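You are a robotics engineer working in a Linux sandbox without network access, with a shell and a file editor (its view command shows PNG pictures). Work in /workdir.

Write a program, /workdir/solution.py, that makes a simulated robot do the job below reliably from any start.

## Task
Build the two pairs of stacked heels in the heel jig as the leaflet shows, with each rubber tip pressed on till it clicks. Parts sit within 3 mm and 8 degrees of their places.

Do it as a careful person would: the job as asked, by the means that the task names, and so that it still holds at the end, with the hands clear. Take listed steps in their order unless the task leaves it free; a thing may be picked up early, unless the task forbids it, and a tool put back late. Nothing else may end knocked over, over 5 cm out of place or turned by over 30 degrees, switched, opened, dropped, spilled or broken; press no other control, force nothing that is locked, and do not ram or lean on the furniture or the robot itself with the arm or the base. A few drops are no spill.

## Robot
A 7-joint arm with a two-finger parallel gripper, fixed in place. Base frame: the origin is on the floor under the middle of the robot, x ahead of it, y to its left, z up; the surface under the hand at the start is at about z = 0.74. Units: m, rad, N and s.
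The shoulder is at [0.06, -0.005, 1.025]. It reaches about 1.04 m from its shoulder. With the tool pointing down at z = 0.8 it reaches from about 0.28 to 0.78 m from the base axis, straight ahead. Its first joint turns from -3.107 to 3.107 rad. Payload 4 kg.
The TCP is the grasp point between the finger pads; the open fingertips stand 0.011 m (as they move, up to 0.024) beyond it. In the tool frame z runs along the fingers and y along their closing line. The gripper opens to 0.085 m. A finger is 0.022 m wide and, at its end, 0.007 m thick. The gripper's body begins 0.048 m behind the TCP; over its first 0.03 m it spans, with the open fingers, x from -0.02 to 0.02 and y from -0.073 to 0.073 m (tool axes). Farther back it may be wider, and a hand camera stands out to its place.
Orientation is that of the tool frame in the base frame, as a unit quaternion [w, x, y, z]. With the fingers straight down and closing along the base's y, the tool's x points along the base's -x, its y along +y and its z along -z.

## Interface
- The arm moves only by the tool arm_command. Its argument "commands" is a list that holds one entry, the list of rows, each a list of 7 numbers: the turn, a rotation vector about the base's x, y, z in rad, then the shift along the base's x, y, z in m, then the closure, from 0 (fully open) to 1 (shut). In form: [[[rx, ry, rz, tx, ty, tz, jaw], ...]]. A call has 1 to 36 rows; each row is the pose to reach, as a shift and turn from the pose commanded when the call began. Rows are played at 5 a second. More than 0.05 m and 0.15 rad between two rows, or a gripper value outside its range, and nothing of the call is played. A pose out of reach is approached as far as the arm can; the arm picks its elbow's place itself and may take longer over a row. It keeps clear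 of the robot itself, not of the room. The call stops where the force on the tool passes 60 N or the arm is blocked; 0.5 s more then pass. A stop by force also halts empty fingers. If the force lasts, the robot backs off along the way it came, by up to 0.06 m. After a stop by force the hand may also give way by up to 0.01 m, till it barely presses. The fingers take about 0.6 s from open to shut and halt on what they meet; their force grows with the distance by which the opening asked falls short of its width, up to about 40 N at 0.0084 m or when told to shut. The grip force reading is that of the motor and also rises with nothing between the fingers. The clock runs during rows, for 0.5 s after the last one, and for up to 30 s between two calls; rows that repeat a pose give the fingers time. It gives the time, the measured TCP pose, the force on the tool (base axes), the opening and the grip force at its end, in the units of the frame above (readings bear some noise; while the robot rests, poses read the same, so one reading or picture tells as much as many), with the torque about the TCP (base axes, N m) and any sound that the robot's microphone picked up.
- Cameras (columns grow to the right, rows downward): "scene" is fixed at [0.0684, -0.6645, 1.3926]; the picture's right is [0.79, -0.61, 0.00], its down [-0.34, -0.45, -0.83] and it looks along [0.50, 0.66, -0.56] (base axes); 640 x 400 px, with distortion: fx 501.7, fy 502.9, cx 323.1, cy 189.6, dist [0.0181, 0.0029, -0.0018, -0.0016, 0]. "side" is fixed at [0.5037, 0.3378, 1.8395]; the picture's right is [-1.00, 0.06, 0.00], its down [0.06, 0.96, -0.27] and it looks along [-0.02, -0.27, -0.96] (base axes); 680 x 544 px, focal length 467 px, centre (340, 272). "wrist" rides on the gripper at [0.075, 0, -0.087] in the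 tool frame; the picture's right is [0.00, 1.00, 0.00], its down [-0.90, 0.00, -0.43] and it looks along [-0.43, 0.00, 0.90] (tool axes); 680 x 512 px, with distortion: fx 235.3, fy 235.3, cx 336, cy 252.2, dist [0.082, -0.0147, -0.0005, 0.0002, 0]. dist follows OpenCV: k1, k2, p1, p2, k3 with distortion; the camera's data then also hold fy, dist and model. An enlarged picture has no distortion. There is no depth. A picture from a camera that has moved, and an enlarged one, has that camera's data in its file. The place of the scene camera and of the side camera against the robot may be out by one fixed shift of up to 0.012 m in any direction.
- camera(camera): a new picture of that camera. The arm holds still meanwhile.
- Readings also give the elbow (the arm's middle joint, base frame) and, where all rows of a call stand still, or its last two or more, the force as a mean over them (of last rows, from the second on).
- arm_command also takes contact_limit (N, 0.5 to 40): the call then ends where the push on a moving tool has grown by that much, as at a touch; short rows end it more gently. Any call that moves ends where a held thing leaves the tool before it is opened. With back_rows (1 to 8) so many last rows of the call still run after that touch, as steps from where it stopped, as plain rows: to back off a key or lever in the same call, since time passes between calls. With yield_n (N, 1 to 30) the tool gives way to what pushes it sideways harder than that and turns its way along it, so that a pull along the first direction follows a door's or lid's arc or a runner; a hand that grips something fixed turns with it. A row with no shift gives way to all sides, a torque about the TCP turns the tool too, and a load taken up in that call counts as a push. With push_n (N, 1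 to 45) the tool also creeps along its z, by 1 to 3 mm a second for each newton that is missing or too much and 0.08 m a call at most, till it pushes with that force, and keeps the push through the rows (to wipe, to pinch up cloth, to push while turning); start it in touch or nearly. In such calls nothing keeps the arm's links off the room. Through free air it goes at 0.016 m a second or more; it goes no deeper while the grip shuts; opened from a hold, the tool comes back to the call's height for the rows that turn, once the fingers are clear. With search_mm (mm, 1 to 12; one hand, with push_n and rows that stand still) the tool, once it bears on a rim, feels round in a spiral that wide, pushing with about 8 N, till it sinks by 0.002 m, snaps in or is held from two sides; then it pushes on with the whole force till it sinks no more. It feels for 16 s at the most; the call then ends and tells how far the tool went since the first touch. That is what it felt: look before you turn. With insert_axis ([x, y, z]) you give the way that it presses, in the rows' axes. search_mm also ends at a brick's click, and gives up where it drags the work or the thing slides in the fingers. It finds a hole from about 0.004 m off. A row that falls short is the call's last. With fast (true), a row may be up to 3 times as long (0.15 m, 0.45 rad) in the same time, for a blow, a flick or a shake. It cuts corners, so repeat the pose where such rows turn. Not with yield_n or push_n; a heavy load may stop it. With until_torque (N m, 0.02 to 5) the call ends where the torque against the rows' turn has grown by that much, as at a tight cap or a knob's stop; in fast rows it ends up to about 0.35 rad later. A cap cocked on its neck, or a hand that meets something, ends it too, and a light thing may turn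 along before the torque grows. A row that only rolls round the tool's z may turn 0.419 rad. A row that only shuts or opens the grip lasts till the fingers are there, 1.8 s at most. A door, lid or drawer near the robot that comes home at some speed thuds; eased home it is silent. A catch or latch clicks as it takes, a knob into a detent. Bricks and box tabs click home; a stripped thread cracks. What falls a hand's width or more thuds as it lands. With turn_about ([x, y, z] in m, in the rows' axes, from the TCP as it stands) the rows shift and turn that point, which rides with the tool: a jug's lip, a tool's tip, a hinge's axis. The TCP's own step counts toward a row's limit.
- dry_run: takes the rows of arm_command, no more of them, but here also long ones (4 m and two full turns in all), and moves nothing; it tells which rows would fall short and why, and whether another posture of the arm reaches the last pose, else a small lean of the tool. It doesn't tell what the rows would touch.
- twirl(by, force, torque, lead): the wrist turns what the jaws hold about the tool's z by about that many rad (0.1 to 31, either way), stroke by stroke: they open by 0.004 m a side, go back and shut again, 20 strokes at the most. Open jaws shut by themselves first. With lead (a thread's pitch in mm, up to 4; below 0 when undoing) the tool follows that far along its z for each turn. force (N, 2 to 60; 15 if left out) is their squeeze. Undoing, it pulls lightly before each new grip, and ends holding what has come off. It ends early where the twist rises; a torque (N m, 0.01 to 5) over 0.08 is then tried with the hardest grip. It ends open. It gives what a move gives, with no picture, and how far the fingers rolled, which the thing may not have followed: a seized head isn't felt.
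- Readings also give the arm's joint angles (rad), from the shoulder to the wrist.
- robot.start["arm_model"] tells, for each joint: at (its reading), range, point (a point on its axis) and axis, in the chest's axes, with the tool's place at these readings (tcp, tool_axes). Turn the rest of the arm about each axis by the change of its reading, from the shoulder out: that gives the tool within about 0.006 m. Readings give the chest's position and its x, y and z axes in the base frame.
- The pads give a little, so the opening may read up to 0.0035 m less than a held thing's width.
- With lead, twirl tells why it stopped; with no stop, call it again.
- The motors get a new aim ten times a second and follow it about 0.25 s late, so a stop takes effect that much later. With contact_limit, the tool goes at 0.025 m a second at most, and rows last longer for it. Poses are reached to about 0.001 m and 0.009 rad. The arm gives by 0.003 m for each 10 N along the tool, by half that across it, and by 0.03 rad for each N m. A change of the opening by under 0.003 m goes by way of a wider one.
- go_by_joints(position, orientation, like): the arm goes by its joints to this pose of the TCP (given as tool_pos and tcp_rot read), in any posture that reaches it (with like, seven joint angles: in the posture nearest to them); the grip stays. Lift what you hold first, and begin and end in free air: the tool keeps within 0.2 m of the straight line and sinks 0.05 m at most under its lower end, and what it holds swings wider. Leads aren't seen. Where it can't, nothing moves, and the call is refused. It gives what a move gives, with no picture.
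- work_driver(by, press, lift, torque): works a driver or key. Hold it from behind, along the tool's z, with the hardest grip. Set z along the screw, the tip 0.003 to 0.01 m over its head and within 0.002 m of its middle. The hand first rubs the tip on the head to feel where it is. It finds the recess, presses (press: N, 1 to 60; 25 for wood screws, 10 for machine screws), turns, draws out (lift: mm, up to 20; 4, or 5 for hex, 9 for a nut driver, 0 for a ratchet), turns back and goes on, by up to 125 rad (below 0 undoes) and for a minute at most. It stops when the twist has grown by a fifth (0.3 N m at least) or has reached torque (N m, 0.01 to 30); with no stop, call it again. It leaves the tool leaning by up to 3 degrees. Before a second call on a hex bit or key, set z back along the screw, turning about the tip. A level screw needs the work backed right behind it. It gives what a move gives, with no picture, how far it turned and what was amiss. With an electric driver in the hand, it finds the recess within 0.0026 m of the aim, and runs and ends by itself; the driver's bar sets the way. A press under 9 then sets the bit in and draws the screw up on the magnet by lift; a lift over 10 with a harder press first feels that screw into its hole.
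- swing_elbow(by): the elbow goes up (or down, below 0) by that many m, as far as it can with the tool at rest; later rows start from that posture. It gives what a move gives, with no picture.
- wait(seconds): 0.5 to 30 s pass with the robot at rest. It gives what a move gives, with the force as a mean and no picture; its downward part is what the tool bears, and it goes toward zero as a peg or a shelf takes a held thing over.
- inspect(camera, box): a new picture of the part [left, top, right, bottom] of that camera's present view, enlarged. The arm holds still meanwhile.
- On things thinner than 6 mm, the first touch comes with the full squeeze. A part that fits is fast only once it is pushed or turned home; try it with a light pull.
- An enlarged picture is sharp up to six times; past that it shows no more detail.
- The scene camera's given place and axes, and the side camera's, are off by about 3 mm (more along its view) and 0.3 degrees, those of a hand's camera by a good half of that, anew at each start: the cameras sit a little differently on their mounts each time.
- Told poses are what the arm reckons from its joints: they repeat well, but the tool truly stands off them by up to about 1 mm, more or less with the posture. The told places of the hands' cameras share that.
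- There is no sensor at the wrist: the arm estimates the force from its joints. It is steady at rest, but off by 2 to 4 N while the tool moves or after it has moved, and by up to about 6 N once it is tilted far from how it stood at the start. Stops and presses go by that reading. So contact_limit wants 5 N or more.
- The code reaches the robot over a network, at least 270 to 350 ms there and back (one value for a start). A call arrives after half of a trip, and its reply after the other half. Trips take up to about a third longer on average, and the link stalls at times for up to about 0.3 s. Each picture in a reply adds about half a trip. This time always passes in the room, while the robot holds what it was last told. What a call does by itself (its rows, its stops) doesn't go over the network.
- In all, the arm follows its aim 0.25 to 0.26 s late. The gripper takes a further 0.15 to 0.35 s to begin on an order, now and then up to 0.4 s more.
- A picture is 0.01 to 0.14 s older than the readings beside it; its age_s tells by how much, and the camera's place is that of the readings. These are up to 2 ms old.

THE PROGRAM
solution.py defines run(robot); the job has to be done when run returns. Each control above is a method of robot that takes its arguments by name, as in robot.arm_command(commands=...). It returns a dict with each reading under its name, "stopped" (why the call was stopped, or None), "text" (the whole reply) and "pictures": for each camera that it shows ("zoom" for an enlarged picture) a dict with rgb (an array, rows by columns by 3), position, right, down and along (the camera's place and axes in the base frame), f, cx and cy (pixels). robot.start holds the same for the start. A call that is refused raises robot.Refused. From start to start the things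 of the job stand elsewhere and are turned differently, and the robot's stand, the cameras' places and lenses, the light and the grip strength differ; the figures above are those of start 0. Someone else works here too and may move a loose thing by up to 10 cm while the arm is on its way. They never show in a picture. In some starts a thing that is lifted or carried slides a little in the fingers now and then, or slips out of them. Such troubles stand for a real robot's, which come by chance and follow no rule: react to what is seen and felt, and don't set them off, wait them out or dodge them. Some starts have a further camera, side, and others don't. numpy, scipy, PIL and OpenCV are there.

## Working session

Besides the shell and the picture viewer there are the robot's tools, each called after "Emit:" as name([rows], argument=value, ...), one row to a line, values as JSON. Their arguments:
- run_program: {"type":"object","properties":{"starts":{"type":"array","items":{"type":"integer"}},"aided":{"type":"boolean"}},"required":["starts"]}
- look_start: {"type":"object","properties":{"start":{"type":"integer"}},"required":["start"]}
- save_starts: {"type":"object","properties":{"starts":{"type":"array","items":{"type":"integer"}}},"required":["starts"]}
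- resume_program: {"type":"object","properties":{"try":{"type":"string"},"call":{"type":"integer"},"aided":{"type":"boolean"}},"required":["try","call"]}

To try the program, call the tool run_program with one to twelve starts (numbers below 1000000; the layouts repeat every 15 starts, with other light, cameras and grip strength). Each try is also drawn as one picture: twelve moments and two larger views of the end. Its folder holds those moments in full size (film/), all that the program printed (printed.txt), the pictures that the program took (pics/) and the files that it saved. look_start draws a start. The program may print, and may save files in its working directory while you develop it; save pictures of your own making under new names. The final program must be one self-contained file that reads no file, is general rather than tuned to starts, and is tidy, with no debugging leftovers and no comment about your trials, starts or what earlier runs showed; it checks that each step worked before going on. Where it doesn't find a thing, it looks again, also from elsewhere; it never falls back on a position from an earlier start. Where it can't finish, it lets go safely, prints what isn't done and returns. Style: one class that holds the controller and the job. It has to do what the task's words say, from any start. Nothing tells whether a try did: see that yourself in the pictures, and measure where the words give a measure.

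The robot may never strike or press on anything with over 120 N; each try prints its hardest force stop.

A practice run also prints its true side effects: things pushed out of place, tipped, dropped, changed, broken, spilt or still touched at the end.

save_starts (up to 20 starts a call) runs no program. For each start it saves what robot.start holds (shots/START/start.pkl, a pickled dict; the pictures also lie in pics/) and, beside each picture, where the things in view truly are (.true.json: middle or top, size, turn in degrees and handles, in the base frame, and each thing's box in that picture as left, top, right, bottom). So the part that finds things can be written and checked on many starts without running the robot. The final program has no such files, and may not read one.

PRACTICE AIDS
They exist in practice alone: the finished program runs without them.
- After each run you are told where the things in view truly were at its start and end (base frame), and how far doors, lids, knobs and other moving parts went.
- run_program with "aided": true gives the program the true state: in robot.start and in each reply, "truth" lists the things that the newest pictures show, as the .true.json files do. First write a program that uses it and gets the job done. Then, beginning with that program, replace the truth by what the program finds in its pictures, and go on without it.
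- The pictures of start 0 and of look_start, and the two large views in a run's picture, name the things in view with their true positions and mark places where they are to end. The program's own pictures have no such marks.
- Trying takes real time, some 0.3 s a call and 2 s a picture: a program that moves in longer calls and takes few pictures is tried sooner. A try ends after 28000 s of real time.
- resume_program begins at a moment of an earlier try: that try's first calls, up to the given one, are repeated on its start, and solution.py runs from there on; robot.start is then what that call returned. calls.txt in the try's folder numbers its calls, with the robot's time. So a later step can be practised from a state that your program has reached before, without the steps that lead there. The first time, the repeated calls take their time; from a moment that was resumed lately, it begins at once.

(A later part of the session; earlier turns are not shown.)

```bash
cd /workdir && sed -n 830,1240p src/main.py
```

```text
                part = settle([view], changed(part, form=FORMS[colour], colour=colour), [0.003, 0.003, 0, 0, 0, 0.1])
                if part.score > (0.42 if any(same(part, other) for other in flat) else 0.55):
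                    seen.append(part)
        seen.sort(key=lambda part: part.score)
        self.loose = [part for part in self.loose
                      if not shown_from_above(view, placed(part, part.form.body * 1.1)).all()]
        for part in seen:
            rest = [other for other in self.loose
                    if np.linalg.norm(other.origin - part.origin) > 0.035 or not self.lies_flat(other)]
            if len(rest) == len(self.loose) or shown(view, body(part)).mean() > 0.9:
                self.loose = rest + [part]
        return seen

    def survey(self, shift=0.0):
        """Looks over the whole table for loose parts; shift moves the points of view along it."""
        stations = [(-0.42, 0.06), (-0.3, -0.1), (0, -0.1), (0.3, -0.1), (0.42, 0.06)]
        if local(self.jig, self.pose[:3])[0] > 0:
            stations.reverse()
        views = list(filter(None, (self.look_at(placed(self.jig, np.array([x + shift, y, 0]))) for x, y in stations)))
        if self.front is None:
            self.front = long_edge(views, self.jig, -0.4, -0.1)
            self.wall = long_edge(views, self.jig, 0.12, 0.4) - 0.008
        for view in views:
            self.scan(view)

    def missing(self):
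        """The colours of the parts that are neither in the jig nor known to lie about."""
        return list(Counter(sum(STEPS, ())) - Counter(part.colour for part in sum(self.stacks, self.loose)))

    def best_fallen(self, views, colour, spots):
        """The part of this colour, in any attitude and not known before, that suits the views best. Or None."""
        known = sum(self.stacks, self.loose)
        guesses = [fallen_part(views, FORMS[colour], spot, tilt, self.jig.origin[2], self.random)
                   for spot in spots for tilt in np.radians([0, 0, 60, 120, 180])]
        guesses += [self.seat(pocket) for pocket in self.waiting()]
        parts = [judged(views, changed(guess, form=FORMS[colour], colour=colour)) for guess in guesses]
        parts = [part for part in parts if part.merit > 0.25
                 and all(np.linalg.norm(centre(part) - centre(other)) > 0.006 for other in known)]
        return max(parts, key=lambda part: part.merit + 0.02 * part.axes[2, 2], default=None)

    def look_round(self, point, colour, width):
        """Pictures of a point from above and from both sides, with maps of where they show this colour."""
        twins = [part for part in sum(self.stacks, self.loose) if alike(part.colour, colour)]
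        views = filter(None, (self.look_at(point, width, side, 0.3) for side in (1, 0, -1)))
        return [painted(without(view, [placed(self.leaflet, SHEET_BODY)]), colour, self.table_points(), twins)
                for view in views]

    def find_fallen(self, colour, point):
        """Looks round a point for a part that may lie anyhow, first widely and then closely."""
        point = np.r_[point[:2], self.jig.origin[2]]
        views = self.look_round(point, colour, 0.5)
        part = len(views) > 1 and self.best_fallen(views, colour, painted_spots(views, point, 0.2))
        if part:
            close = self.look_round(centre(part), colour, 0.2)
            part = len(close) > 1 and self.best_fallen(close, colour, [centre(part)] * 2)
        if part and part.merit > 0.42:
            self.take_in(part)
        for view in views:
            self.scan(view)

    def take_in(self, part):
        """Lists a part that was found. One that has dropped right into its place stays there."""
        for pocket in self.waiting():
            if same(part, self.seat(pocket), 0.003) and (part.form is not TIP or self.clicked):
                self.stacks[pocket].append(self.seat(pocket))
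                return
        self.loose.append(self.rested(part))

    def seek(self):
        """Looks for a part where it was last known, and failing that over the whole table."""
        lost, self.lost = self.lost, None
        if lost and not lost.fell:
            view = self.look_at(lost.origin)
            if view:
                self.scan(view)
        if lost and (lost.fell or lost.colour in self.missing()):
            self.find_fallen(lost.colour, lost.origin)
        if not lost:
            self.survey(shift=self.random.uniform(-0.1, 0.1))
            for x in (0, 0.35, -0.35):
                for colour in self.missing()[:1]:
                    self.find_fallen(colour, placed(self.jig, np.array([x, -0.05, 0])))
            if self.missing():
                self.setbacks += 3
                raise RuntimeError(f"not found: {', '.join(self.missing())}")

    # ------------------------------------------------------------ picking up

    def grasp(self, part, angle, tilt, margin):
        """A grasp on the part's wall, with the camera side turned by angle from its x, then tilted from its top.

        At angles of 0 and pi a pad lies on the flat. The fingers open by margin on each side.
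        """
        form, turned = part.form, spin(angle)
        axes = turned @ DOWNWARD @ turn([0, tilt, 0])
        sideways = abs(np.cos(tilt)) < 0.45
        height = form.height / 2 if sideways else form.grip if np.cos(tilt) > 0 else form.height - form.grip
        outline = (form.foot + (form.top - form.foot) * min(height, form.grip) / form.height) @ turned
        low, high = outline[:, 1].min(), outline[:, 1].max()
        along = np.mean([outline[abs(outline[:, 1] - side) < 0.7 * MM, 0].mean() for side in (low, high)])
        tip = np.array([0, 0, finger_reach(high - low) - 0.006 * sideways])
        if not sideways:
            slope = np.arctan(np.tan(tilt)) + 1e-6
            along -= np.clip(0.005 / np.tan(2 * slope), -0.011, 0.011) * np.sign(np.cos(tilt))
            tip[0] = -np.copysign(0.011, slope)
        origin = turned @ [along, (low + high) / 2, height] - axes @ tip
        pose = tool_pose(part.axes @ axes, placed(part, origin), self.bearing(part.origin))
        above = pose + RISE * (body(part)[:3 * len(form.foot), 2].max() - placed(tool_frame(pose), tip)[2] + 0.008)
        held = changed(part, axes=axes.T, origin=-origin @ axes, width=high - low)
        return Record(part=part, angle=angle, tilt=tilt, margin=margin, pose=pose, above=above, held=held,
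                      opening=held.width + 2 * margin,
                      hover=above - np.r_[part.axes @ axes[:, 2], 0, 0, 0] * (0.036 if form is CORE else 0.025))

    def grasp_room(self, grasp, obstacles, spare):
        """How much room there is for the hand on its way to the grasp and up from it, with some reach to spare."""
        if not (self.reachable(grasp.pose, spare + 0.01) and self.reachable(grasp.pose + RISE * 0.09, spare)
                and self.reachable(grasp.hover, spare)):
            return 0
        sink = finger_reach(grasp.held.width) - finger_reach(grasp.opening)
        poses = [grasp.pose + RISE * h for h in (-sink, 0.015, 0.035, 0.06, 0.1)] + [grasp.hover]
        return self.clearance(poses, grasp.opening, obstacles)

    def grasps(self, part, for_fitting):
        """Clear grasps, best first. For fitting they are upright and across flat and round."""
        obstacles, options = self.obstacles(leave_out=part), []
        angles, tilts = np.arange(24) * np.pi / 12, np.radians([0, 10, 20, 28, 35, 42, 49])
        if for_fitting:
            angles, tilts = [0, np.pi], [0]
        elif not self.lies_flat(part):
            tilts = np.radians(span(175, 12.5))
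        for angle, tilt, margin in grid(angles, tilts, [0.008, 0.0045]):
            grasp = self.grasp(part, angle, tilt, margin)
            upright = abs(grasp.pose[4]) < 0.55 and LEAN_LIMITS[0] < grasp.pose[5] < 1.0
            room = self.grasp_room(grasp, obstacles, 0.015) if upright else 0
            if room > 0.002:
                grasp.cost = (1.5 * abs(tilt) + 0.5 * np.hypot(*grasp.pose[4:]) + 2 * max(LEAN_LIMITS[0] - tilt, 0)
                              + 0.6 * abs(np.sin(2 * angle)) ** 0.5 + 0.2 * abs(np.cos(angle))
                              + 0.1 * abs(grasp.pose[3] - self.bearing(grasp.pose)) + 0.3 * (margin < 0.008)
                              + 100 * max(0.006 - room, 0) + 3 * (abs(tilt) > 1 and not righting_leans(grasp.held))
                              + 0.1 * self.setbacks * self.random.random())
                options.append(grasp)
        return sorted(options, key=lambda grasp: grasp.cost)

    def best_grasp(self, parts, for_fitting):
        """A grasp that the hand can get to, for the first of these parts that has one."""
        for part in parts:
            for grasp in self.grasps(part, for_fitting)[:8]:
                if self.route(grasp.hover, grasp.opening):
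                    return grasp
        return None

    def confirm(self, part):
        """The part as a close look shows it, which has to be where it is expected."""
        view = self.picture(centre(part), 0.21)
        if self.lies_flat(part):
            seen = self.scan(view)
        else:
            seen = [self.rested(settle([view], self.rested(part), [0.001, 0.001, 0.0005, 0.02, 0.02, 0.03]))]
        seen = [other for other in seen if same(other, part) and other.score > 0.3]
        self.loose = [other for other in self.loose if not same(other, part)]
        if not seen:
            self.lost = changed(part, fell=not self.lies_flat(part))
            raise RuntimeError(f"the {name(part)} is not where it was")
        over = settle([view], turned_over(seen[-1]), [0.003, 0.003, 0, 0, 0, 0.1])
        if self.lies_flat(part) and part.form is not CORE and over.score > seen[-1].score + 0.02:
            self.loose.append(over)
            raise RuntimeError(f"the {name(part)} lies upside down")
        self.loose.append(seen[-1])
        return seen[-1]

    def pick(self, grasp):
        self.travel(grasp.hover, grasp.opening)
        part = self.confirm(grasp.part)
        grasp = self.grasp(part, grasp.angle, grasp.tilt, grasp.margin)
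        if self.grasp_room(grasp, self.obstacles(leave_out=part), 0.005) < 0.001:
            raise RuntimeError(f"there is no room beside the {name(part)}")
        self.loose = [other for other in self.loose if other is not part]
        self.lost = changed(part, fell=True)
        self.move(grasp.above)
        self.feel(grasp.pose, 7)
        if self.pose[2] - grasp.pose[2] > 0.003:
            raise RuntimeError("the fingers met something on the way down")
        self.set_opening(0)
        if abs(self.opening - grasp.held.width) > 0.005:
            self.set_opening(grasp.opening)
            raise RuntimeError(f"the fingers did not close on the {name(part)}")
        origin = local(self.tool, part.origin)
        origin[1] = grasp.held.origin[1]
        self.held = changed(part, axes=self.tool.axes.T @ part.axes, origin=origin, width=self.opening)
        self.lost, self.clicked = None, False

    def check_hold(self, view):
        """Measures how the part now sits between the fingers."""
        part = self.in_hand(self.pose)
        places = centre(part) + grid(span(0.014, 0.001), [0], span(0.008, 0.002)) @ self.tool.axes.T
        attitudes = turn(np.outer(span(0.6, 0.05), self.tool.axes[:, 1])) @ part.axes
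        kept, slid = (settle([view], start, [0.003, 0.001, 0.001, 0.01, 0.05, 0.03], (1.5, 1, 1, 0.7))
                      for start in (part, search(view, view.soft, part.form, places, attitudes)))
        part = slid if slid.share > kept.share + 0.05 else kept
        if part.share < 0.4:
            raise RuntimeError(f"the {name(self.held)} does not sit in the fingers as it should")
        self.held = changed(self.held, axes=self.tool.axes.T @ part.axes, origin=local(self.tool, part.origin))

    # ------------------------------------------------------------ putting down

    def release(self, rise):
        """Opens the fingers and draws the hand up. The part counts as lost till it is seen again."""
        self.lost, self.held = changed(self.in_hand(self.pose), fell=True), None
        self.set_opening(self.opening + 0.016)
        self.move(self.pose + RISE * rise)

    def easy_to_take(self, part, obstacles):
        """Whether a part that is let go like this can be grasped again: for turning over, or else for fitting."""
        if part.axes[2, 2] < -0.8:
            return self.grasp_room(self.grasp(part, np.pi / 2, np.radians(137.5), 0.008), obstacles, 0.025) > 0.008
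        origin = np.r_[centre(part)[:2], self.jig.origin[2]]
        return bool(self.grasps(changed(part, axes=spin(heading(part.axes)), origin=origin), True))

    def resting_poses(self):
        """Tool poses that bring the held part to a free spot where it is easy to take again.

        One that is upside down and cannot be righted from this grasp goes back on its top.
        """
        obstacles, spots = self.obstacles(), self.table_points()
        low = obstacles[obstacles[:, 2] < self.jig.origin[2] + 0.02, :2]
        room = np.array([np.linalg.norm(low - spot[:2], axis=1).min() for spot in spots])
        room = np.minimum(room, local(self.jig, spots)[:, 1] - self.front - 0.01)
        leans = righting_leans(self.held)
        if self.held.axes[2, 2] > 0.4:
            leans.append(np.clip(-np.arcsin(self.held.axes[0, 2]), *LEAN_LIMITS))
        for lean in leans:
            on_edge = abs(self.in_hand(np.r_[0, 0, 0, 0, 0, lean]).axes[2, 2]) < 0.88
            cost = (np.linalg.norm(spots - self.pose[:3], axis=1) + 10 * np.maximum(0.06 - room, 0)
                    + 10 * on_edge * np.maximum(0.09 - room, 0) + 0.02 * self.setbacks * self.random.random(len(spots)))
            for spot in spots[[i for i in cost.argsort() if room[i] > 0.036]]:
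                if not self.reachable(np.r_[spot + 0.11 * UP, self.bearing(spot), 0, 0]):
                    continue
                for swing in (0, 0.6, -0.6, 1.2, -1.2, 1.8, -1.8, 2.3, -2.3):
                    pose = np.r_[0, 0, 0, self.bearing(spot) + swing, 0, lean]
                    part = self.in_hand(pose)
                    pose[:3] = spot - np.r_[centre(part)[:2], body(part)[:, 2].min()]
                    if (self.reachable(pose) and self.reachable(pose + RISE * 0.14)
                            and self.clearance([pose], self.opening + 0.016, obstacles) > 0.004
                            and self.easy_to_take(self.in_hand(pose), obstacles)):
                        yield pose

    def set_aside(self):
        """Puts the held part down on the table."""
        poses = (pose for pose in islice(self.resting_poses(), 40) if self.route(pose + RISE * 0.02, self.opening))
        pose = next(poses, None)
        if pose is None:
            raise RuntimeError("there is no free spot on the table")
        self.travel(pose + RISE * 0.02)
        self.feel(pose - RISE * 0.004, 5)
        part = self.in_hand(pose)
        self.release(0.04)
        if self.lies_flat(part):
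            self.take_in(part)
            self.lost = None

    def waiting(self):
        """The pockets that still lack their part of the present step."""
        step = min(map(len, self.stacks))
        return [pocket for pocket, stack in enumerate(self.stacks) if len(stack) == step < len(STEPS)]

    def seat(self, pocket):
        """The next part of this pocket, at its place."""
        colour = STEPS[len(self.stacks[pocket])][pocket]
        height = sum(part.form.height for part in self.stacks[pocket])
        return Record(form=FORMS[colour], colour=colour, axes=self.jig.axes,
                      origin=placed(self.jig, POCKETS[pocket] + height * UP))

    def carrying_pose(self, place):
        """The tool pose that has the held part at place."""
        axes = place.axes @ self.held.axes.T
        return tool_pose(axes, place.origin - axes @ self.held.origin, self.bearing(place.origin))

    def insert(self, seat, entry, force):
        """Lines the held part up by a picture and lowers it from the entry height; tells whether it went home."""
        view = self.picture(placed(self.tool, np.array([0.03, 0, 0.025])), 0.17)
        self.check_hold(view.whole)
        view = without(view, map(body, sum(self.stacks, [self.in_hand(self.pose)])))
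        x, _ = fit_rims([view], np.r_[self.jig.origin, heading(self.jig.axes), self.mount],
                        [0.001, 0.001] + [0] * 8, (2, 1, 1))
        goal = self.carrying_pose(changed(seat, origin=seat.origin + x[:3] - self.jig.origin))
        self.move(goal + RISE * (entry + 0.007))
        self.move(goal + RISE * (entry + 0.002))
        self.feel(goal - RISE * 0.005, force)
        if self.clicked or abs(self.pose[2] - goal[2]) < 0.003:
            return True
        self.move(self.pose + RISE * (goal[2] + entry + 0.012 - self.pose[2]))
        return False

    def fit(self, pocket):
        """Sets the held part into its pocket or over the pins; a tip is then pressed till it clicks."""
        seat = self.seat(pocket)
        entry = 0.007 if seat.form is CORE else 0.067 - (seat.origin[2] - self.jig.origin[2])
        self.travel(self.carrying_pose(seat) + RISE * (entry + 0.012))
        if not any(self.insert(seat, entry, force) for force in (9, 11, 13)):
            raise RuntimeError(f"the {name(seat)} does not go into its place")
        for force in (16, 24, 35):
            if seat.form is TIP and not self.clicked:
                self.feel(self.pose - RISE * 0.03, force)
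        if seat.form is TIP and not self.clicked:
            raise RuntimeError("the tip did not click")
        self.release(0.06)
        if not self.seated(self.picture(centre(seat), 0.2), seat):
            raise RuntimeError(f"the {name(seat)} is not seen in its place")
        self.stacks[pocket].append(seat)
        self.lost, self.setbacks = None, 0

    @staticmethod
    def seated(view, part):
        """Whether the picture shows the part at its place in the jig."""
        seen = settle([view], part, [0.002, 0.002, 0, 0, 0, 0.05])
        return seen.score > 0.42 and same(seen, part, 0.0025)

    # ------------------------------------------------------------ the job

    def handle_part(self):
        """Fits one part of the present step, or first moves one that lies badly or is in the way."""
        seats = {pocket: self.seat(pocket) for pocket in self.waiting()}
        strays = [part for part in self.loose if not self.lies_flat(part)]
        wanted = [part for part in self.loose if part.colour in [seat.colour for seat in seats.values()]]
        wanted.sort(key=lambda part: np.linalg.norm(part.origin - self.jig.origin))
        grasp = None if strays else self.best_grasp(wanted, True)
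        if grasp:
            self.pick(grasp)
            self.fit(min((pocket for pocket in seats if seats[pocket].colour == grasp.part.colour),
                         key=lambda pocket: np.linalg.norm(seats[pocket].origin - grasp.part.origin)))
            return
        wanted = strays or wanted
        beside = [part for part in self.loose if 0 < np.linalg.norm(part.origin - wanted[0].origin) < 0.1]
        grasp = self.best_grasp(wanted + beside, False)
        if not grasp:
            raise RuntimeError(f"the {name(wanted[0])} cannot be grasped")
        self.pick(grasp)
        self.set_aside()
        self.setbacks += 1

    def back_off(self):
        """Draws an empty hand up and opens it."""
        if not self.held:
            self.play(trace([self.pose, self.pose + RISE * max(self.jig.origin[2] + 0.125 - self.pose[2], 0)], 0.02))
            self.set_opening(FULL_OPENING)

    def work(self):
        """Goes through the leaflet's steps, looking for parts and putting them right whenever something is amiss."""
        while self.waiting() and self.setbacks < MOST_SETBACKS:
            try:
                if self.front is None:
                    self.calibrate()
                    self.survey()
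                elif self.held:
                    self.set_aside()
                elif self.lost or (self.missing() and all(map(self.lies_flat, self.loose))):
                    self.seek()
                else:
                    self.handle_part()
            except (RuntimeError, self.robot.Refused) as error:
                print("Setback:", error)
                self.setbacks += 1
                self.back_off()

    def let_go(self):
        """Lowers what is still held till it rests on something, and lets go of it."""
        if self.held:
            self.feel(self.pose + RISE * (self.jig.origin[2] - body(self.in_hand(self.pose))[:, 2].min()), 6)
            self.release(0.06)

    def last_look(self):
        """Draws the hand well clear and checks from there that the heels still stand."""
        view = self.look_at(self.jig.origin, 0.42)
        for number, stack in enumerate(self.stacks, 1):
            if view and stack and not self.seated(view, stack[-1]):
                print(f"Not sure: the {name(stack[-1])} of heel {number} is no longer seen in its place.")

    def report(self):
        for number, stack in enumerate(self.stacks, 1):
            lacking = [f"{step[number - 1]} {FORMS[step[number - 1]].name}" for step in STEPS[len(stack):]]
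            if lacking:
                print(f"Not done: heel {number} from the left lacks its {', '.join(lacking)}.")
        if not self.waiting():
            print("All four heels are built, and each tip has clicked.")

    def build(self):
        try:
            self.find_jig()
            self.work()
            self.let_go()
            self.last_look()
        except (RuntimeError, self.robot.Refused) as error:
            print("Stopped:", error)
        self.report()


def run(robot):
    HeelBuilder(robot).build()
```

```bash
cd /workdir && sed -n 125,312p runs/018_start43/log.txt | cut -c1-260
```

```text
#57 t=161.5 arm_command (23, [0.0417, -0.0305, 1.0828, -0.0075, -0.1989, 0.0099, 1.0]) {} p [0.5775, -0.2824, 0.796] F [0.4, 1.1, -1.2] w 0.0532 36.9 q [-0.62, 0.92, -0.22, 1.26, 0.2, 0.98, -0.12]  
#58 t=163.8 arm_command (6, [-0.0096, 0.0088, -0.0009, -0.0027, -0.0006, -0.0229, 1.0]) {'contact_limit': 5} p [0.5758, -0.2835, 0.7768] F [0.0, 1.4, 0.0] w 0.0532 36.1 q [-0.61, 0.95, -0.21, 1.28, 0.21, 0.94, -0.14]  STOP stopped in row 6: the force on the to
#59 t=165.7 arm_command (3, [-0.0, -0.0, -0.0, 0.0, 0.0, 0.0, 0.1878]) {} p [0.575, -0.2831, 0.7766] F [-0.5, 1.2, -1.3] w 0.0693 0.0 q [-0.61, 0.95, -0.21, 1.28, 0.21, 0.94, -0.14]  
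#60 t=167.1 arm_command (3, [-0.0, -0.0, -0.0, 0.0, 0.0, 0.04, 0.1878]) {} p [0.5751, -0.2832, 0.8173] F [0.1, 0.6, -0.3] w 0.0693 0.0 q [-0.61, 0.89, -0.21, 1.25, 0.2, 1.02, -0.13]  
>> take_in [black [ 0.5764 -0.2801  0.74  ] yaw -28.1 z [-0.004 -0.008  1.   ] sc 0.38 sh 0.43 me 0.83]
<< take_in cpu 0.0 None
<< set_aside cpu 0.4 None
>> pick grasp[[black [ 0.5764 -0.2801  0.7397] yaw -28.1 z [0. 0. 1.] sc 0.38 sh 0.43 me 0.83] ang 0 tilt 0 m 0.008 w 0.0525 pose [ 0.5749 -0.283   0.7762 -0.4909  0.      0.    ]]
#61 t=168.6 arm_command (3, [-0.0, -0.0, 0.0, 0.0, 0.0, 0.0374, 0.1878]) {} p [0.5748, -0.2831, 0.8548] F [-0.5, -0.7, -0.6] w 0.0693 0.0 q [-0.61, 0.84, -0.22, 1.22, 0.18, 1.1, -0.12]  
#62 t=170.7 arm_command (6, [0.0029, -0.0049, 0.0044, 0.0001, 0.0001, -0.0189, 0.196]) {} p [0.5758, -0.2833, 0.835] F [-0.2, -0.1, -0.6] w 0.0693 0.0 q [-0.61, 0.87, -0.22, 1.24, 0.18, 1.06, -0.11]  
>> confirm [black [ 0.5764 -0.2801  0.7397] yaw -28.1 z [0. 0. 1.] sc 0.38 sh 0.43 me 0.83]
#63 t=170.7 picture 20
>> scan rec
<< scan cpu 0.8 (16, [])
<< confirm cpu 0.8 [black [ 0.5775 -0.2813  0.7397] yaw -27.5 z [ 0. -0.  1.] sc 0.92 sh 0.87 me 0.83]
#64 t=173.4 arm_command (3, [-0.0039, 0.001, 0.0153, 0.0002, -0.0009, -0.0351, 0.196]) {} p [0.5753, -0.2842, 0.7998] F [-0.2, 1.2, 0.1] w 0.0693 0.0 q [-0.61, 0.92, -0.21, 1.26, 0.19, 0.98, -0.1]  
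#65 t=175.5 arm_command (6, [-0.0039, 0.001, 0.0007, 0.0007, -0.0, -0.0236, 0.196]) {'contact_limit': 7} p [0.5762, -0.2848, 0.7765] F [-0.7, 0.0, -1.0] w 0.0693 0.1 q [-0.6, 0.95, -0.2, 1.28, 0.2, 0.94, -0.11]  
#66 t=177.8 arm_command (3, [-0.0, 0.0, 0.0, 0.0, 0.0, 0.0, 1.0]) {} p [0.576, -0.2847, 0.7771] F [-0.1, -0.9, -0.9] w 0.0532 37.0 q [-0.6, 0.95, -0.2, 1.28, 0.2, 0.94, -0.11]  
<< pick cpu 0.8 [black [-0.0002 -0.0032  0.0374] yaw 0.3 z [ 0.     0.002 -1.   ] sc 0.92 sh 0.87 me 0.83]
>> fit 3
#67 t=181.8 arm_command (15, [-0.0, -0.0, -1.0906, 0.0052, 0.1144, 0.031, 1.0]) {} p [0.581, -0.1693, 0.8078] F [-0.2, 0.1, -0.2] w 0.0532 36.3 q [-0.28, 0.81, 0.07, 1.44, -0.06, 0.89, -1.2]  
#68 t=181.8 picture 21
>> check_hold rec
<< check_hold cpu 0.0 [black [-0.0004 -0.003   0.0378] yaw -0.5 z [ 0.003 -0.002 -1.   ] sc 0.92 sh 0.87 me 0.83]
   rims [-0.67    0.4271  0.     -0.    ] 0.91
#69 t=183.6 arm_command (2, [-0.002, -0.0066, -0.0163, -0.0004, -0.0006, -0.0043, 1.0]) {} p [0.5807, -0.1704, 0.8028] F [-2.4, 1.2, -1.3] w 0.0532 36.7 q [-0.28, 0.82, 0.08, 1.45, -0.07, 0.88, -1.21]  
#70 t=184.9 arm_command (2, [-0.002, -0.0037, -0.0007, -0.0001, 0.0005, -0.0043, 1.0]) {} p [0.5806, -0.17, 0.7989] F [-0.4, -0.5, -0.9] w 0.0532 36.8 q [-0.27, 0.82, 0.08, 1.46, -0.07, 0.86, -1.21]  
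#71 t=186.5 arm_command (4, [0.0037, 0.0019, -0.0008, 0.0, 0.0001, -0.0144, 1.0]) {'contact_limit': 9} p [0.581, -0.1703, 0.7891] F [-3.5, 1.6, 7.3] w 0.0532 37.1 q [-0.27, 0.83, 0.08, 1.46, -0.07, 0.84, -1.21]  
#72 t=188.8 arm_command (3, [0.0, -0.0, -0.0, 0.0, 0.0, 0.0, 0.1878]) {} p [0.581, -0.1703, 0.7892] F [-0.8, 1.6, -0.5] w 0.0689 0.1 q [-0.27, 0.83, 0.08, 1.46, -0.07, 0.84, -1.21]  
#73 t=190.2 arm_command (3, [-0.0, -0.0, 0.0, 0.0, 0.0, 0.06, 0.1878]) {} p [0.5813, -0.1694, 0.845] F [-0.5, 0.4, 0.6] w 0.0689 0.0 q [-0.26, 0.75, 0.09, 1.42, -0.07, 0.97, -1.21]  
#74 t=190.2 picture 22
<< fit cpu 0.2 None
>> pick grasp[[red [0.5627 0.2116 0.7397] yaw -87.8 z [-0.  0.  1.] sc 0.82 sh 0.87 me 0.00] ang 180 tilt 0 m 0.008 w 0.0525 pose [ 0.5594  0.2114  0.7762  1.6088 -0.     -0.    ]]
#75 t=196.4 arm_command (23, [-0.0024, 0.0039, 2.6804, -0.0184, 0.3199, 0.0097, 0.196]) {} p [0.5619, 0.1499, 0.8542] F [-0.3, 1.3, -0.7] w 0.0689 0.0 q [-0.04, 0.78, -0.58, 1.48, 0.48, 1.02, 0.44]  
#76 t=198.7 arm_command (7, [-0.0005, -0.0004, 0.5106, -0.0035, 0.0609, -0.0188, 0.196]) {} p [0.5585, 0.2108, 0.8349] F [-0.9, 0.3, -1.2] w 0.0689 0.1 q [0.03, 0.88, -0.7, 1.43, 0.6, 1.05, 0.76]  
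>> confirm [red [0.5627 0.2116 0.7397] yaw -87.8 z [-0.  0.  1.] sc 0.82 sh 0.87 me 0.00]
#77 t=198.7 picture 23
>> scan rec
<< scan cpu 0.6 (15, [])
<< confirm cpu 0.7 [red [0.5599 0.2125 0.7397] yaw -87.9 z [-0.  0.  1.] sc 0.89 sh 0.85 me 0.00]
#78 t=201.3 arm_command (3, [0.0028, 0.0001, 0.0029, -0.0019, 0.0016, -0.035, 0.196]) {} p [0.5568, 0.2131, 0.8003] F [-0.1, -0.6, -0.9] w 0.0689 0.0 q [0.04, 0.92, -0.66, 1.46, 0.64, 0.98, 0.74]  
#79 t=203.6 arm_command (7, [0.0028, 0.0001, -0.0056, -0.0002, -0.0007, -0.0241, 0.196]) {'contact_limit': 7} p [0.5571, 0.2123, 0.776] F [-0.6, 0.7, 0.8] w 0.0689 0.0 q [0.05, 0.96, -0.64, 1.47, 0.65, 0.94, 0.72]  
#80 t=205.9 arm_command (3, [-0.0, -0.0, -0.0, 0.0, 0.0, 0.0, 1.0]) {} p [0.5571, 0.2125, 0.7765] F [0.0, 0.0, 1.1] w 0.0532 36.2 q [0.05, 0.96, -0.64, 1.47, 0.65, 0.94, 0.72]  
<< pick cpu 0.7 [red [-0.0002  0.0032  0.0368] yaw 179.8 z [ 0.003 -0.006 -1.   ] sc 0.89 sh 0.85 me 0.00]
>> fit 0
DROP red core near [0.5813 0.0826 0.8185] jig frame [-0.1264 -0.003   0.0788]
#81 t=210.2 arm_command (11, [0.0, 0.0, -0.0366, 0.0242, -0.1299, 0.031, 1.0]) {} p [0.5812, 0.0822, 0.8177] F [0.1, 0.5, 0.0] w 0.0766 0.1 q [-0.23, 0.88, -0.69, 1.51, 0.62, 0.98, 0.94]  STOP the held thing left the tool (simulated)
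PRINT Setback: the red core slipped out of the fingers
>> back_off
#82 t=211.6 arm_command (3, [0.0, 0.0, -0.0, 0.0, 0.0, 0.047, 1.0]) {} p [0.5813, 0.0817, 0.8653] F [0.6, -0.7, -0.5] w 0.0 26.4 q [-0.25, 0.81, -0.73, 1.46, 0.57, 1.08, 0.98]  
#83 t=213.8 arm_command (3, [-0.0, -0.0, 0.0, 0.0, 0.0, 0.0, 0.0]) {} p [0.5812, 0.0821, 0.8646] F [-0.8, 0.1, -0.8] w 0.0847 0.1 q [-0.25, 0.81, -0.72, 1.46, 0.57, 1.08, 0.98]  
<< back_off cpu 0.0 None
>> seek
>> find_fallen red [0.5845 0.0822 0.7809]
#84 t=217.9 arm_command (16, [-0.0021, 0.0046, -1.6525, -0.0841, -0.1375, 0.0509, 0.0]) {} p [0.4966, -0.0559, 0.915] F [1.1, 1.8, -0.4] w 0.0847 0.0 q [-0.4, 0.48, -0.39, 1.72, 0.21, 0.98, -0.15]  
#85 t=217.9 picture 24
#86 t=221.4 arm_command (7, [-0.0001, -0.0985, 0.2491, 0.0224, 0.1273, 0.0306, 0.0]) {} p [0.5188, 0.072, 0.9462] F [0.4, -0.1, -0.2] w 0.0847 0.0 q [-0.17, 0.44, -0.47, 1.69, 0.25, 0.97, -0.21]  
#87 t=221.4 picture 25
#88 t=225.2 arm_command (9, [-0.0258, 0.093, 0.2488, -0.0617, 0.1121, -0.0307, 0.0]) {} p [0.4576, 0.1842, 0.9151] F [0.0, 0.3, -0.6] w 0.0847 0.1 q [0.06, 0.51, -0.55, 1.72, 0.3, 1.0, -0.3]  
#89 t=225.2 picture 26
>> best_fallen list3 red [[0.5995 0.0882 0.7607] [0.7855 0.2832 0.7727] [0.7855 0.2832 0.7757] [0.7855 0.2832 0.7787] [0.7855 0.2832 0.7817]]
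<< best_fallen cpu 11.8 [red [0.5986 0.087  0.7555] yaw -84.3 z [-0.186 -0.013  0.983] sc 0.86 sh 0.86 me 0.85]
#90 t=241.2 arm_command (10, [-0.0002, -0.004, -0.494, 0.0475, -0.2359, 0.0312, 0.0]) {} p [0.5047, -0.0526, 0.9462] F [-0.3, 0.1, -1.5] w 0.0847 0.1 q [-0.4, 0.45, -0.4, 1.65, 0.2, 1.07, -0.14]  
#91 t=241.2 picture 27
#92 t=244.5 arm_command (7, [0.0038, -0.0902, 0.2486, 0.0216, 0.1277, 0.0302, 0.0]) {} p [0.5263, 0.076, 0.9771] F [0.2, 0.4, -0.9] w 0.0847 0.1 q [-0.17, 0.43, -0.48, 1.6, 0.23, 1.07, -0.2]  
#93 t=244.5 picture 28
#94 t=248.3 arm_command (9, [-0.0245, 0.0953, 0.2521, -0.0625, 0.1116, -0.0308, 0.0]) {} p [0.4641, 0.1877, 0.9456] F [0.4, 0.1, -0.5] w 0.0847 0.1 q [0.05, 0.49, -0.57, 1.64, 0.29, 1.1, -0.28]  
#95 t=248.3 picture 29
>> best_fallen list3 red list2
<< best_fallen cpu 5.3 [red [0.5985 0.0869 0.7555] yaw -84.1 z [-0.182 -0.019  0.983] sc 0.86 sh 0.74 me 0.86]
>> take_in [red [0.5985 0.0869 0.7555] yaw -84.1 z [-0.182 -0.019  0.983] sc 0.86 sh 0.74 me 0.86]
<< take_in cpu 0.0 None
>> scan rec
<< scan cpu 0.9 (15, [])
>> scan rec
<< scan cpu 1.4 (15, [])
>> scan rec
<< scan cpu 0.7 (15, [])
<< find_fallen cpu 23.8 None
<< seek cpu 23.8 None
>> pick grasp[[red [0.5985 0.0869 0.7555] yaw -84.1 z [-0.182 -0.019  0.983] sc 0.86 sh 0.74 me 0.86] ang 90 tilt 0 m 0.008 w 0.0505 pose [ 0.5971  0.0868  0.7928  0.1028 -0.0001  0.1837]]
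#96 t=262.4 arm_command (12, [0.0478, -0.1842, -0.3155, 0.1265, -0.1016, -0.089, 0.2195]) {} p [0.5903, 0.0857, 0.8566] F [0.0, 0.2, 0.1] w 0.0668 0.1 q [-0.07, 0.65, -0.36, 1.66, 0.36, 0.7, -0.36]  
>> confirm [red [0.5985 0.0869 0.7555] yaw -84.1 z [-0.182 -0.019  0.983] sc 0.86 sh 0.74 me 0.86]
#97 t=262.4 picture 30
<< confirm cpu 0.0 [red [0.5983 0.086  0.757 ] yaw -84.3 z [-0.172 -0.019  0.985] sc 0.89 sh 0.82 me 0.86]
#98 t=264.2 arm_command (2, [-0.0021, 0.013, -0.0053, 0.007, 0.0001, -0.0341, 0.2195]) {} p [0.5979, 0.086, 0.8224] F [-0.8, 1.8, -1.9] w 0.0668 0.0 q [-0.06, 0.73, -0.35, 1.66, 0.41, 0.65, -0.39]  
#99 t=266.7 arm_command (8, [0.0004, 0.0029, -0.0051, -0.0006, -0.0002, -0.0281, 0.2195]) {'contact_limit': 7} p [0.597, 0.0855, 0.7943] F [0.8, 0.4, -0.6] w 0.0668 0.0 q [-0.04, 0.77, -0.31, 1.68, 0.42, 0.58, -0.42]  
#100 t=268.6 arm_command (3, [-0.0, 0.0, 0.0, 0.0, 0.0, 0.0, 1.0]) {} p [0.5971, 0.0854, 0.7946] F [-0.2, -0.2, -1.3] w 0.0511 37.4 q [-0.04, 0.77, -0.31, 1.68, 0.42, 0.58, -0.42]  
<< pick cpu 0.1 [red [-0.0053  0.      0.0373] yaw 89.8 z [ 0.001  0.    -1.   ] sc 0.89 sh 0.82 me 0.86]
>> set_aside
#101 t=271.7 arm_command (10, [-0.0421, 0.169, 0.2764, -0.0142, 0.1142, 0.0024, 1.0]) {} p [0.5827, 0.1997, 0.797] F [0.5, 0.7, -2.3] w 0.0511 36.8 q [0.13, 0.9, -0.43, 1.38, 0.41, 0.95, -0.28]  
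#102 t=274.0 arm_command (7, [0.0015, -0.0068, -0.0005, 0.0002, -0.0001, -0.024, 1.0]) {'contact_limit': 5} p [0.5835, 0.1997, 0.7765] F [-2.2, 0.8, 3.1] w 0.0511 36.6 q [0.14, 0.93, -0.41, 1.4, 0.42, 0.9, -0.3]  
#103 t=276.3 arm_command (3, [0.0, 0.0, -0.0, 0.0, 0.0, 0.0, 0.2124]) {} p [0.5833, 0.1996, 0.7766] F [-0.9, 0.2, -0.2] w 0.0672 0.0 q [0.14, 0.93, -0.42, 1.4, 0.42, 0.9, -0.29]  
#104 t=277.7 arm_command (3, [0.0, 0.0, -0.0, 0.0, 0.0, 0.04, 0.2124]) {} p [0.5834, 0.1993, 0.8129] F [-1.0, 0.1, -1.5] w 0.0672 0.0 q [0.13, 0.87, -0.43, 1.38, 0.4, 0.97, -0.27]  
>> take_in [red [0.5781 0.1977 0.7397] yaw -68.4 z [ 0. -0.  1.] sc 0.89 sh 0.82 me 0.86]
<< take_in cpu 0.0 None
<< set_aside cpu 0.3 None
>> pick grasp[[red [0.5781 0.1977 0.7397] yaw -68.4 z [0. 0. 1.] sc 0.89 sh 0.82 me 0.86] ang 180 tilt 0 m 0.008 w 0.0525 pose [0.575  0.1965 0.7762 1.9471 0.     0.    ]]
#105 t=279.2 arm_command (3, [0.0, 0.0, -0.0, 0.0, 0.0, 0.0418, 0.2124]) {} p [0.5834, 0.1997, 0.8553] F [-0.3, -0.6, -2.1] w 0.0672 0.1 q [0.12, 0.82, -0.45, 1.35, 0.37, 1.06, -0.25]  
#106 t=283.6 arm_command (18, [-0.0043, -0.0024, 1.5708, -0.0084, -0.0032, -0.0194, 0.196]) {} p [0.5743, 0.1964, 0.8358] F [-0.6, 0.2, 1.5] w 0.0683 0.1 q [-0.04, 0.92, -0.8, 1.4, 0.69, 1.1, 1.08]  
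>> confirm [red [0.5781 0.1977 0.7397] yaw -68.4 z [0. 0. 1.] sc 0.89 sh 0.82 me 0.86]
#107 t=283.6 picture 31
>> scan rec
<< scan cpu 0.4 (15, [])
<< confirm cpu 0.5 [red [0.5744 0.1999 0.7397] yaw -67.8 z [-0.  0.  1.] sc 0.90 sh 0.94 me 0.00]
#108 t=286.1 arm_command (3, [-0.0005, 0.0028, 0.0173, -0.0029, 0.0023, -0.0359, 0.196]) {} p [0.5721, 0.1985, 0.7991] F [-1.5, 0.3, 0.6] w 0.0683 0.1 q [-0.04, 0.98, -0.79, 1.43, 0.75, 1.05, 1.05]  
#109 t=288.2 arm_command (6, [-0.0011, -0.0017, 0.0001, -0.0007, 0.0002, -0.0229, 0.196]) {'contact_limit': 7} p [0.5714, 0.1987, 0.7767] F [-1.3, 0.6, 0.9] w 0.0683 0.1 q [-0.03, 1.01, -0.76, 1.44, 0.77, 1.0, 1.04]  
#110 t=290.5 arm_command (3, [-0.0, 0.0, -0.0, 0.0, 0.0, 0.0, 1.0]) {} p [0.5714, 0.1987, 0.7772] F [-1.1, 1.0, -0.2] w 0.0532 36.3 q [-0.03, 1.01, -0.76, 1.44, 0.77, 1.0, 1.04]  
<< pick cpu 0.5 [red [-0.0001  0.0032  0.0375] yaw 180.0 z [ 0.001  0.002 -1.   ] sc 0.90 sh 0.94 me 0.00]
>> fit 0
#111 t=293.4 arm_command (10, [0.0, 0.0, -0.3869, 0.0097, -0.1162, 0.031, 1.0]) {} p [0.5812, 0.0827, 0.808] F [0.1, 0.8, 0.0] w 0.0532 36.6 q [-0.24, 0.9, -0.72, 1.52, 0.68, 0.98, 0.9]  
#112 t=293.4 picture 32
>> check_hold rec
<< check_hold cpu 0.0 [red [-0.0001  0.0035  0.0384] yaw -179.7 z [ 0.002  0.007 -1.   ] sc 0.90 sh 0.94 me 0.00]
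   rims [ 0.235   0.8085 -0.     -0.    ] 0.17
#113 t=295.3 arm_command (2, [0.0035, -0.0024, -0.0016, -0.0004, 0.0007, -0.0039, 1.0]) {} p [0.5799, 0.0834, 0.8038] F [0.0, 1.5, 0.3] w 0.0532 36.7 q [-0.24, 0.91, -0.72, 1.52, 0.68, 0.97, 0.89]  
#114 t=296.5 arm_command (2, [0.002, -0.0038, 0.0083, 0.0009, -0.0, -0.0047, 1.0]) {} p [0.5812, 0.0836, 0.7989] F [-0.1, 0.8, -0.3] w 0.0532 36.7 q [-0.24, 0.92, -0.72, 1.53, 0.69, 0.95, 0.9]  
#115 t=298.2 arm_command (4, [-0.005, 0.0033, -0.0016, -0.0004, -0.0002, -0.0138, 1.0]) {'contact_limit': 9} p [0.5814, 0.0842, 0.7961] F [0.0, 1.5, 0.5] w 0.0532 37.1 q [-0.24, 0.92, -0.71, 1.52, 0.69, 0.95, 0.89]  STOP stopped in row 4: the force on the tool
#116 t=299.5 arm_command (2, [0.0, -0.0, -0.0, 0.0, 0.0, 0.013, 1.0]) {} p [0.5809, 0.0831, 0.8091] F [0.2, 1.6, -2.0] w 0.0532 36.7 q [-0.24, 0.9, -0.72, 1.52, 0.67, 0.98, 0.91]  
#117 t=299.5 picture 33
>> check_hold rec
<< check_hold cpu 0.0 [red [-0.0013  0.0039  0.0377] yaw -179.6 z [ 0.07   0.001 -0.998] sc 0.90 sh 0.94 me 0.00]
   rims [ 0.3449  0.603  -0.     -0.    ] 0.18
#118 t=301.3 arm_command (2, [0.069, 0.0066, 0.0012, -0.0001, -0.0014, -0.0057, 1.0]) {} p [0.5814, 0.0821, 0.8038] F [-0.4, 0.9, -1.0] w 0.0532 36.9 q [-0.3, 0.92, -0.75, 1.52, 0.65, 0.95, 0.96]  
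#119 t=302.5 arm_command (2, [0.0039, -0.002, -0.0006, -0.0006, -0.0004, -0.0054, 1.0]) {} p [0.5809, 0.0817, 0.7979] F [-0.4, -0.1, -0.1] w 0.0532 37.0 q [-0.3, 0.93, -0.75, 1.53, 0.65, 0.93, 0.96]  
#120 t=304.2 arm_command (4, [-0.0031, 0.0022, -0.0018, -0.0001, 0.0, -0.0135, 1.0]) {'contact_limit': 11} p [0.5811, 0.082, 0.7959] F [0.6, -0.1, -2.1] w 0.0532 37.0 q [-0.3, 0.93, -0.74, 1.53, 0.65, 0.93, 0.96]  STOP stopped in row 4: the force on the tool c
#121 t=305.5 arm_command (2, [-0.0, 0.0, -0.0, 0.0, 0.0, 0.0125, 1.0]) {} p [0.5804, 0.0818, 0.8085] F [-1.3, 0.1, -0.2] w 0.0532 36.9 q [-0.3, 0.91, -0.76, 1.52, 0.64, 0.95, 0.96]  
#122 t=305.5 picture 34
>> check_hold rec
<< check_hold cpu 0.0 [red [-0.0035  0.0042  0.0379] yaw 179.7 z [ 0.133 -0.006 -0.991] sc 0.90 sh 0.94 me 0.00]
   rims [ 0.2745  0.2795 -0.     -0.    ] 0.2
#123 t=307.3 arm_command (2, [0.0626, 0.0067, -0.012, 0.0002, -0.0005, -0.0047, 1.0]) {} p [0.5802, 0.0807, 0.8039] F [0.2, 0.0, -0.6] w 0.0532 36.0 q [-0.36, 0.94, -0.79, 1.53, 0.61, 0.92, 1.0]  
#124 t=308.6 arm_command (2, [-0.0011, 0.0022, -0.0064, 0.0004, 0.0006, -0.0051, 1.0]) {} p [0.581, 0.081, 0.7988] F [-0.4, -0.2, -0.1] w 0.0532 36.5 q [-0.35, 0.94, -0.78, 1.53, 0.61, 0.91, 1.0]  
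#125 t=310.4 arm_command (4, [-0.0011, 0.0014, 0.0049, -0.0004, 0.0003, -0.014, 1.0]) {'contact_limit': 13} p [0.5814, 0.0823, 0.7952] F [0.8, -0.2, -0.4] w 0.0532 37.0 q [-0.34, 0.95, -0.77, 1.53, 0.61, 0.91, 0.99]  STOP stopped in row 4: the force on the too
#126 t=311.6 arm_command (2, [-0.0, 0.0, -0.0, 0.0, 0.0, 0.0136, 1.0]) {} p [0.5806, 0.0814, 0.8091] F [-1.2, 0.5, -1.9] w 0.0532 36.4 q [-0.35, 0.93, -0.78, 1.52, 0.6, 0.94, 1.0]  
PRINT Setback: the red core does not go into its place
>> back_off
<< back_off cpu 0.0 None
>> set_aside
#127 t=315.6 arm_command (14, [-0.0004, -0.0094, -1.1536, -0.0227, 0.1293, -0.0112, 1.0]) {} p [0.558, 0.2108, 0.7971] F [-1.1, 0.6, -1.0] w 0.0532 36.9 q [0.19, 0.78, -0.33, 1.64, 0.39, 0.64, -0.3]  
#128 t=317.8 arm_command (6, [-0.0016, 0.0055, -0.0068, -0.0001, -0.0001, -0.0232, 1.0]) {'contact_limit': 5} p [0.558, 0.2107, 0.7787] F [-0.3, -0.4, 0.5] w 0.0532 36.9 q [0.21, 0.81, -0.31, 1.66, 0.4, 0.6, -0.32]  STOP stopped in row 6: the force on the tool
#129 t=319.9 arm_command (3, [0.0, 0.0, -0.0, 0.0, 0.0, 0.0, 0.1878]) {} p [0.5581, 0.2108, 0.7787] F [0.7, 0.3, -0.4] w 0.0689 0.2 q [0.21, 0.81, -0.3, 1.65, 0.4, 0.61, -0.32]  
#130 t=321.3 arm_command (3, [-0.0, -0.0, 0.0, 0.0, 0.0, 0.04, 0.1878]) {} p [0.5576, 0.211, 0.8192] F [-0.4, 1.0, -1.5] w 0.0689 0.1 q [0.19, 0.74, -0.34, 1.62, 0.36, 0.7, -0.29]  
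>> take_in [red [0.561  0.2075 0.7399] yaw -156.3 z [-0.003  0.006  1.   ] sc 0.90 sh 0.94 me 0.00]
<< take_in cpu 0.0 None
<< set_aside cpu 0.3 None
>> pick grasp[[red [0.561  0.2075 0.7397] yaw -156.3 z [0. 0. 1.] sc 0.90 sh 0.94 me 0.00] ang 180 tilt 0 m 0.008 w 0.0525 pose [0.5597 0.2104 0.7762 0.4141 0.     0.    ]]
#131 t=322.8 arm_command (3, [-0.0, 0.0, 0.0, 0.0, 0.0, 0.0355, 0.1878]) {} p [0.5583, 0.2112, 0.8538] F [0.0, 1.2, -0.3] w 0.0689 0.1 q [0.17, 0.69, -0.37, 1.59, 0.33, 0.79, -0.26]  
#132 t=325.0 arm_command (7, [-0.0557, 0.1192, 0.0083, 0.0014, -0.0008, -0.0179, 0.196]) {} p [0.5592, 0.21, 0.8361] F [-0.4, 0.2, -0.2] w 0.0689 0.1 q [0.19, 0.79, -0.36, 1.44, 0.31, 0.96, -0.22]  
>> confirm [red [0.561  0.2075 0.7397] yaw -156.3 z [0. 0. 1.] sc 0.90 sh 0.94 me 0.00]
#133 t=325.0 picture 35
>> scan rec
<< scan cpu 0.4 (15, [])
<< confirm cpu 0.4 [red [0.5638 0.2097 0.7397] yaw -156.7 z [0. 0. 1.] sc 0.88 sh 0.88 me 0.00]
#134 t=327.4 arm_command (3, [0.0016, 0.0024, -0.0047, 0.0033, 0.0026, -0.0362, 0.196]) {} p [0.5631, 0.2124, 0.7996] F [-1.7, 1.2, 0.3] w 0.0689 0.0 q [0.21, 0.85, -0.34, 1.45, 0.33, 0.89, -0.24]  
#135 t=329.5 arm_command (6, [0.0016, 0.0024, -0.0047, -0.0006, 0.0002, -0.0234, 0.196]) {'contact_limit': 7} p [0.5627, 0.2128, 0.7766] F [0.1, 1.9, -0.3] w 0.0689 0.1 q [0.21, 0.89, -0.33, 1.46, 0.33, 0.85, -0.24]  
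#136 t=331.9 arm_command (3, [-0.0, 0.0, -0.0, 0.0, 0.0, 0.0, 1.0]) {} p [0.5627, 0.2128, 0.7766] F [-1.0, 0.3, -0.1] w 0.0532 36.6 q [0.21, 0.89, -0.33, 1.46, 0.33, 0.85, -0.24]  
<< pick cpu 0.4 [red [-0.0002  0.0032  0.0369] yaw 179.8 z [-0.001 -0.004 -1.   ] sc 0.88 sh 0.88 me 0.00]
>> fit 0
#137 t=335.8 arm_command (15, [0.0, -0.0, 1.1648, 0.0186, -0.1301, 0.031, 1.0]) {} p [0.5808, 0.0827, 0.8074] F [-0.6, 0.1, -1.6] w 0.0532 37.0 q [-0.2, 0.88, -0.64, 1.51, 0.61, 0.96, 0.94]  
#138 t=335.8 picture 36
>> check_hold rec
<< check_hold cpu 0.0 [red [-0.0005  0.0041  0.0376] yaw -179.9 z [-0.001 -0.    -1.   ] sc 0.88 sh 0.88 me 0.00]
   rims [ 0.3162 -0.1508  0.     -0.    ] 0.24
#139 t=337.6 arm_command (2, [0.002, 0.0003, 0.0093, -0.0002, 0.0002, -0.0041, 1.0]) {} p [0.5805, 0.0828, 0.8036] F [-1.4, 1.3, -1.7] w 0.0532 36.1 q [-0.2, 0.89, -0.64, 1.52, 0.61, 0.95, 0.94]  
#140 t=338.9 arm_command (2, [0.002, 0.0003, 0.0008, 0.0001, 0.0001, -0.0053, 1.0]) {} p [0.5812, 0.0825, 0.7984] F [-0.3, 2.3, -1.6] w 0.0532 36.5 q [-0.21, 0.9, -0.64, 1.51, 0.61, 0.95, 0.96]  
#141 t=340.4 arm_command (4, [-0.0051, -0.0067, -0.0091, -0.0006, 0.0004, -0.0141, 1.0]) {'contact_limit': 9} p [0.5812, 0.083, 0.7964] F [-0.8, 0.6, -0.6] w 0.0532 37.2 q [-0.2, 0.9, -0.63, 1.52, 0.62, 0.93, 0.94]  STOP stopped in row 3: the force on the tool
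#142 t=341.6 arm_command (2, [-0.0, -0.0, -0.0, 0.0, 0.0, 0.0119, 1.0]) {} p [0.5805, 0.0837, 0.8087] F [0.5, 0.5, -3.8] w 0.0532 36.7 q [-0.2, 0.88, -0.65, 1.51, 0.6, 0.96, 0.95]  
#143 t=341.6 picture 37
>> check_hold rec
<< check_hold cpu 0.0 [red [-0.0012  0.0039  0.0378] yaw -179.9 z [ 0.029 -0.005 -1.   ] sc 0.88 sh 0.88 me 0.00]
   rims [ 0.2589  0.1588 -0.      0.    ] 0.29
#144 t=343.5 arm_command (2, [0.0305, 0.0003, 0.0001, 0.0004, -0.0009, -0.0052, 1.0]) {} p [0.581, 0.082, 0.8036] F [-1.0, 1.8, -1.0] w 0.0532 37.2 q [-0.24, 0.89, -0.66, 1.53, 0.6, 0.92, 0.97]  
#145 t=344.7 arm_command (2, [-0.002, 0.0074, -0.0011, -0.0001, 0.0008, -0.0051, 1.0]) {} p [0.5808, 0.0828, 0.798] F [-1.6, 1.5, -0.8] w 0.0532 36.7 q [-0.23, 0.9, -0.65, 1.52, 0.6, 0.93, 0.97]  
#146 t=346.4 arm_command (4, [-0.0006, -0.0025, -0.0013, 0.0001, -0.0, -0.0135, 1.0]) {'contact_limit': 11} p [0.5813, 0.0838, 0.7955] F [1.2, -0.2, -0.7] w 0.0532 37.1 q [-0.22, 0.91, -0.65, 1.52, 0.6, 0.93, 0.97]  STOP stopped in row 4: the force on the tool
#147 t=347.7 arm_command (2, [-0.0, 0.0, -0.0, 0.0, 0.0, 0.013, 1.0]) {} p [0.5814, 0.0823, 0.8083] F [-0.6, 0.1, -0.8] w 0.0532 36.7 q [-0.23, 0.89, -0.66, 1.51, 0.58, 0.96, 0.98]  
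#148 t=347.7 picture 38
>> check_hold rec
<< check_hold cpu 0.0 [red [-0.0028  0.0043  0.0378] yaw 179.3 z [ 0.06  -0.015 -0.998] sc 0.88 sh 0.88 me 0.00]
   rims [ 0.378  -0.0614  0.     -0.    ] 0.22
#149 t=349.5 arm_command (2, [0.0288, 0.0062, -0.016, -0.0004, 0.0007, -0.0046, 1.0]) {} p [0.5809, 0.0836, 0.8037] F [-0.3, 0.8, -0.8] w 0.0532 36.7 q [-0.25, 0.9, -0.67, 1.51, 0.57, 0.94, 0.98]  
#150 t=350.8 arm_command (2, [0.0062, 0.0029, 0.0024, 0.0001, -0.0006, -0.005, 1.0]) {} p [0.5806, 0.0823, 0.7985] F [-0.2, 0.3, -1.6] w 0.0532 36.6 q [-0.26, 0.91, -0.67, 1.52, 0.57, 0.92, 0.99]  
#151 t=352.6 arm_command (4, [-0.0065, 0.0016, 0.0025, 0.0004, 0.0007, -0.0138, 1.0]) {'contact_limit': 13} p [0.5815, 0.0848, 0.7943] F [1.0, 1.5, -0.6] w 0.0532 36.9 q [-0.24, 0.92, -0.66, 1.5, 0.57, 0.93, 0.99]  STOP stopped in row 4: the force on the tool 
#152 t=353.9 arm_command (2, [-0.0, -0.0, 0.0, 0.0, 0.0, 0.0144, 1.0]) {} p [0.5807, 0.0838, 0.8085] F [-1.0, 1.1, -0.4] w 0.0532 37.0 q [-0.25, 0.89, -0.67, 1.5, 0.56, 0.96, 1.0]  
PRINT Setback: the red core does not go into its place
>> back_off
<< back_off cpu 0.0 None
>> set_aside
```

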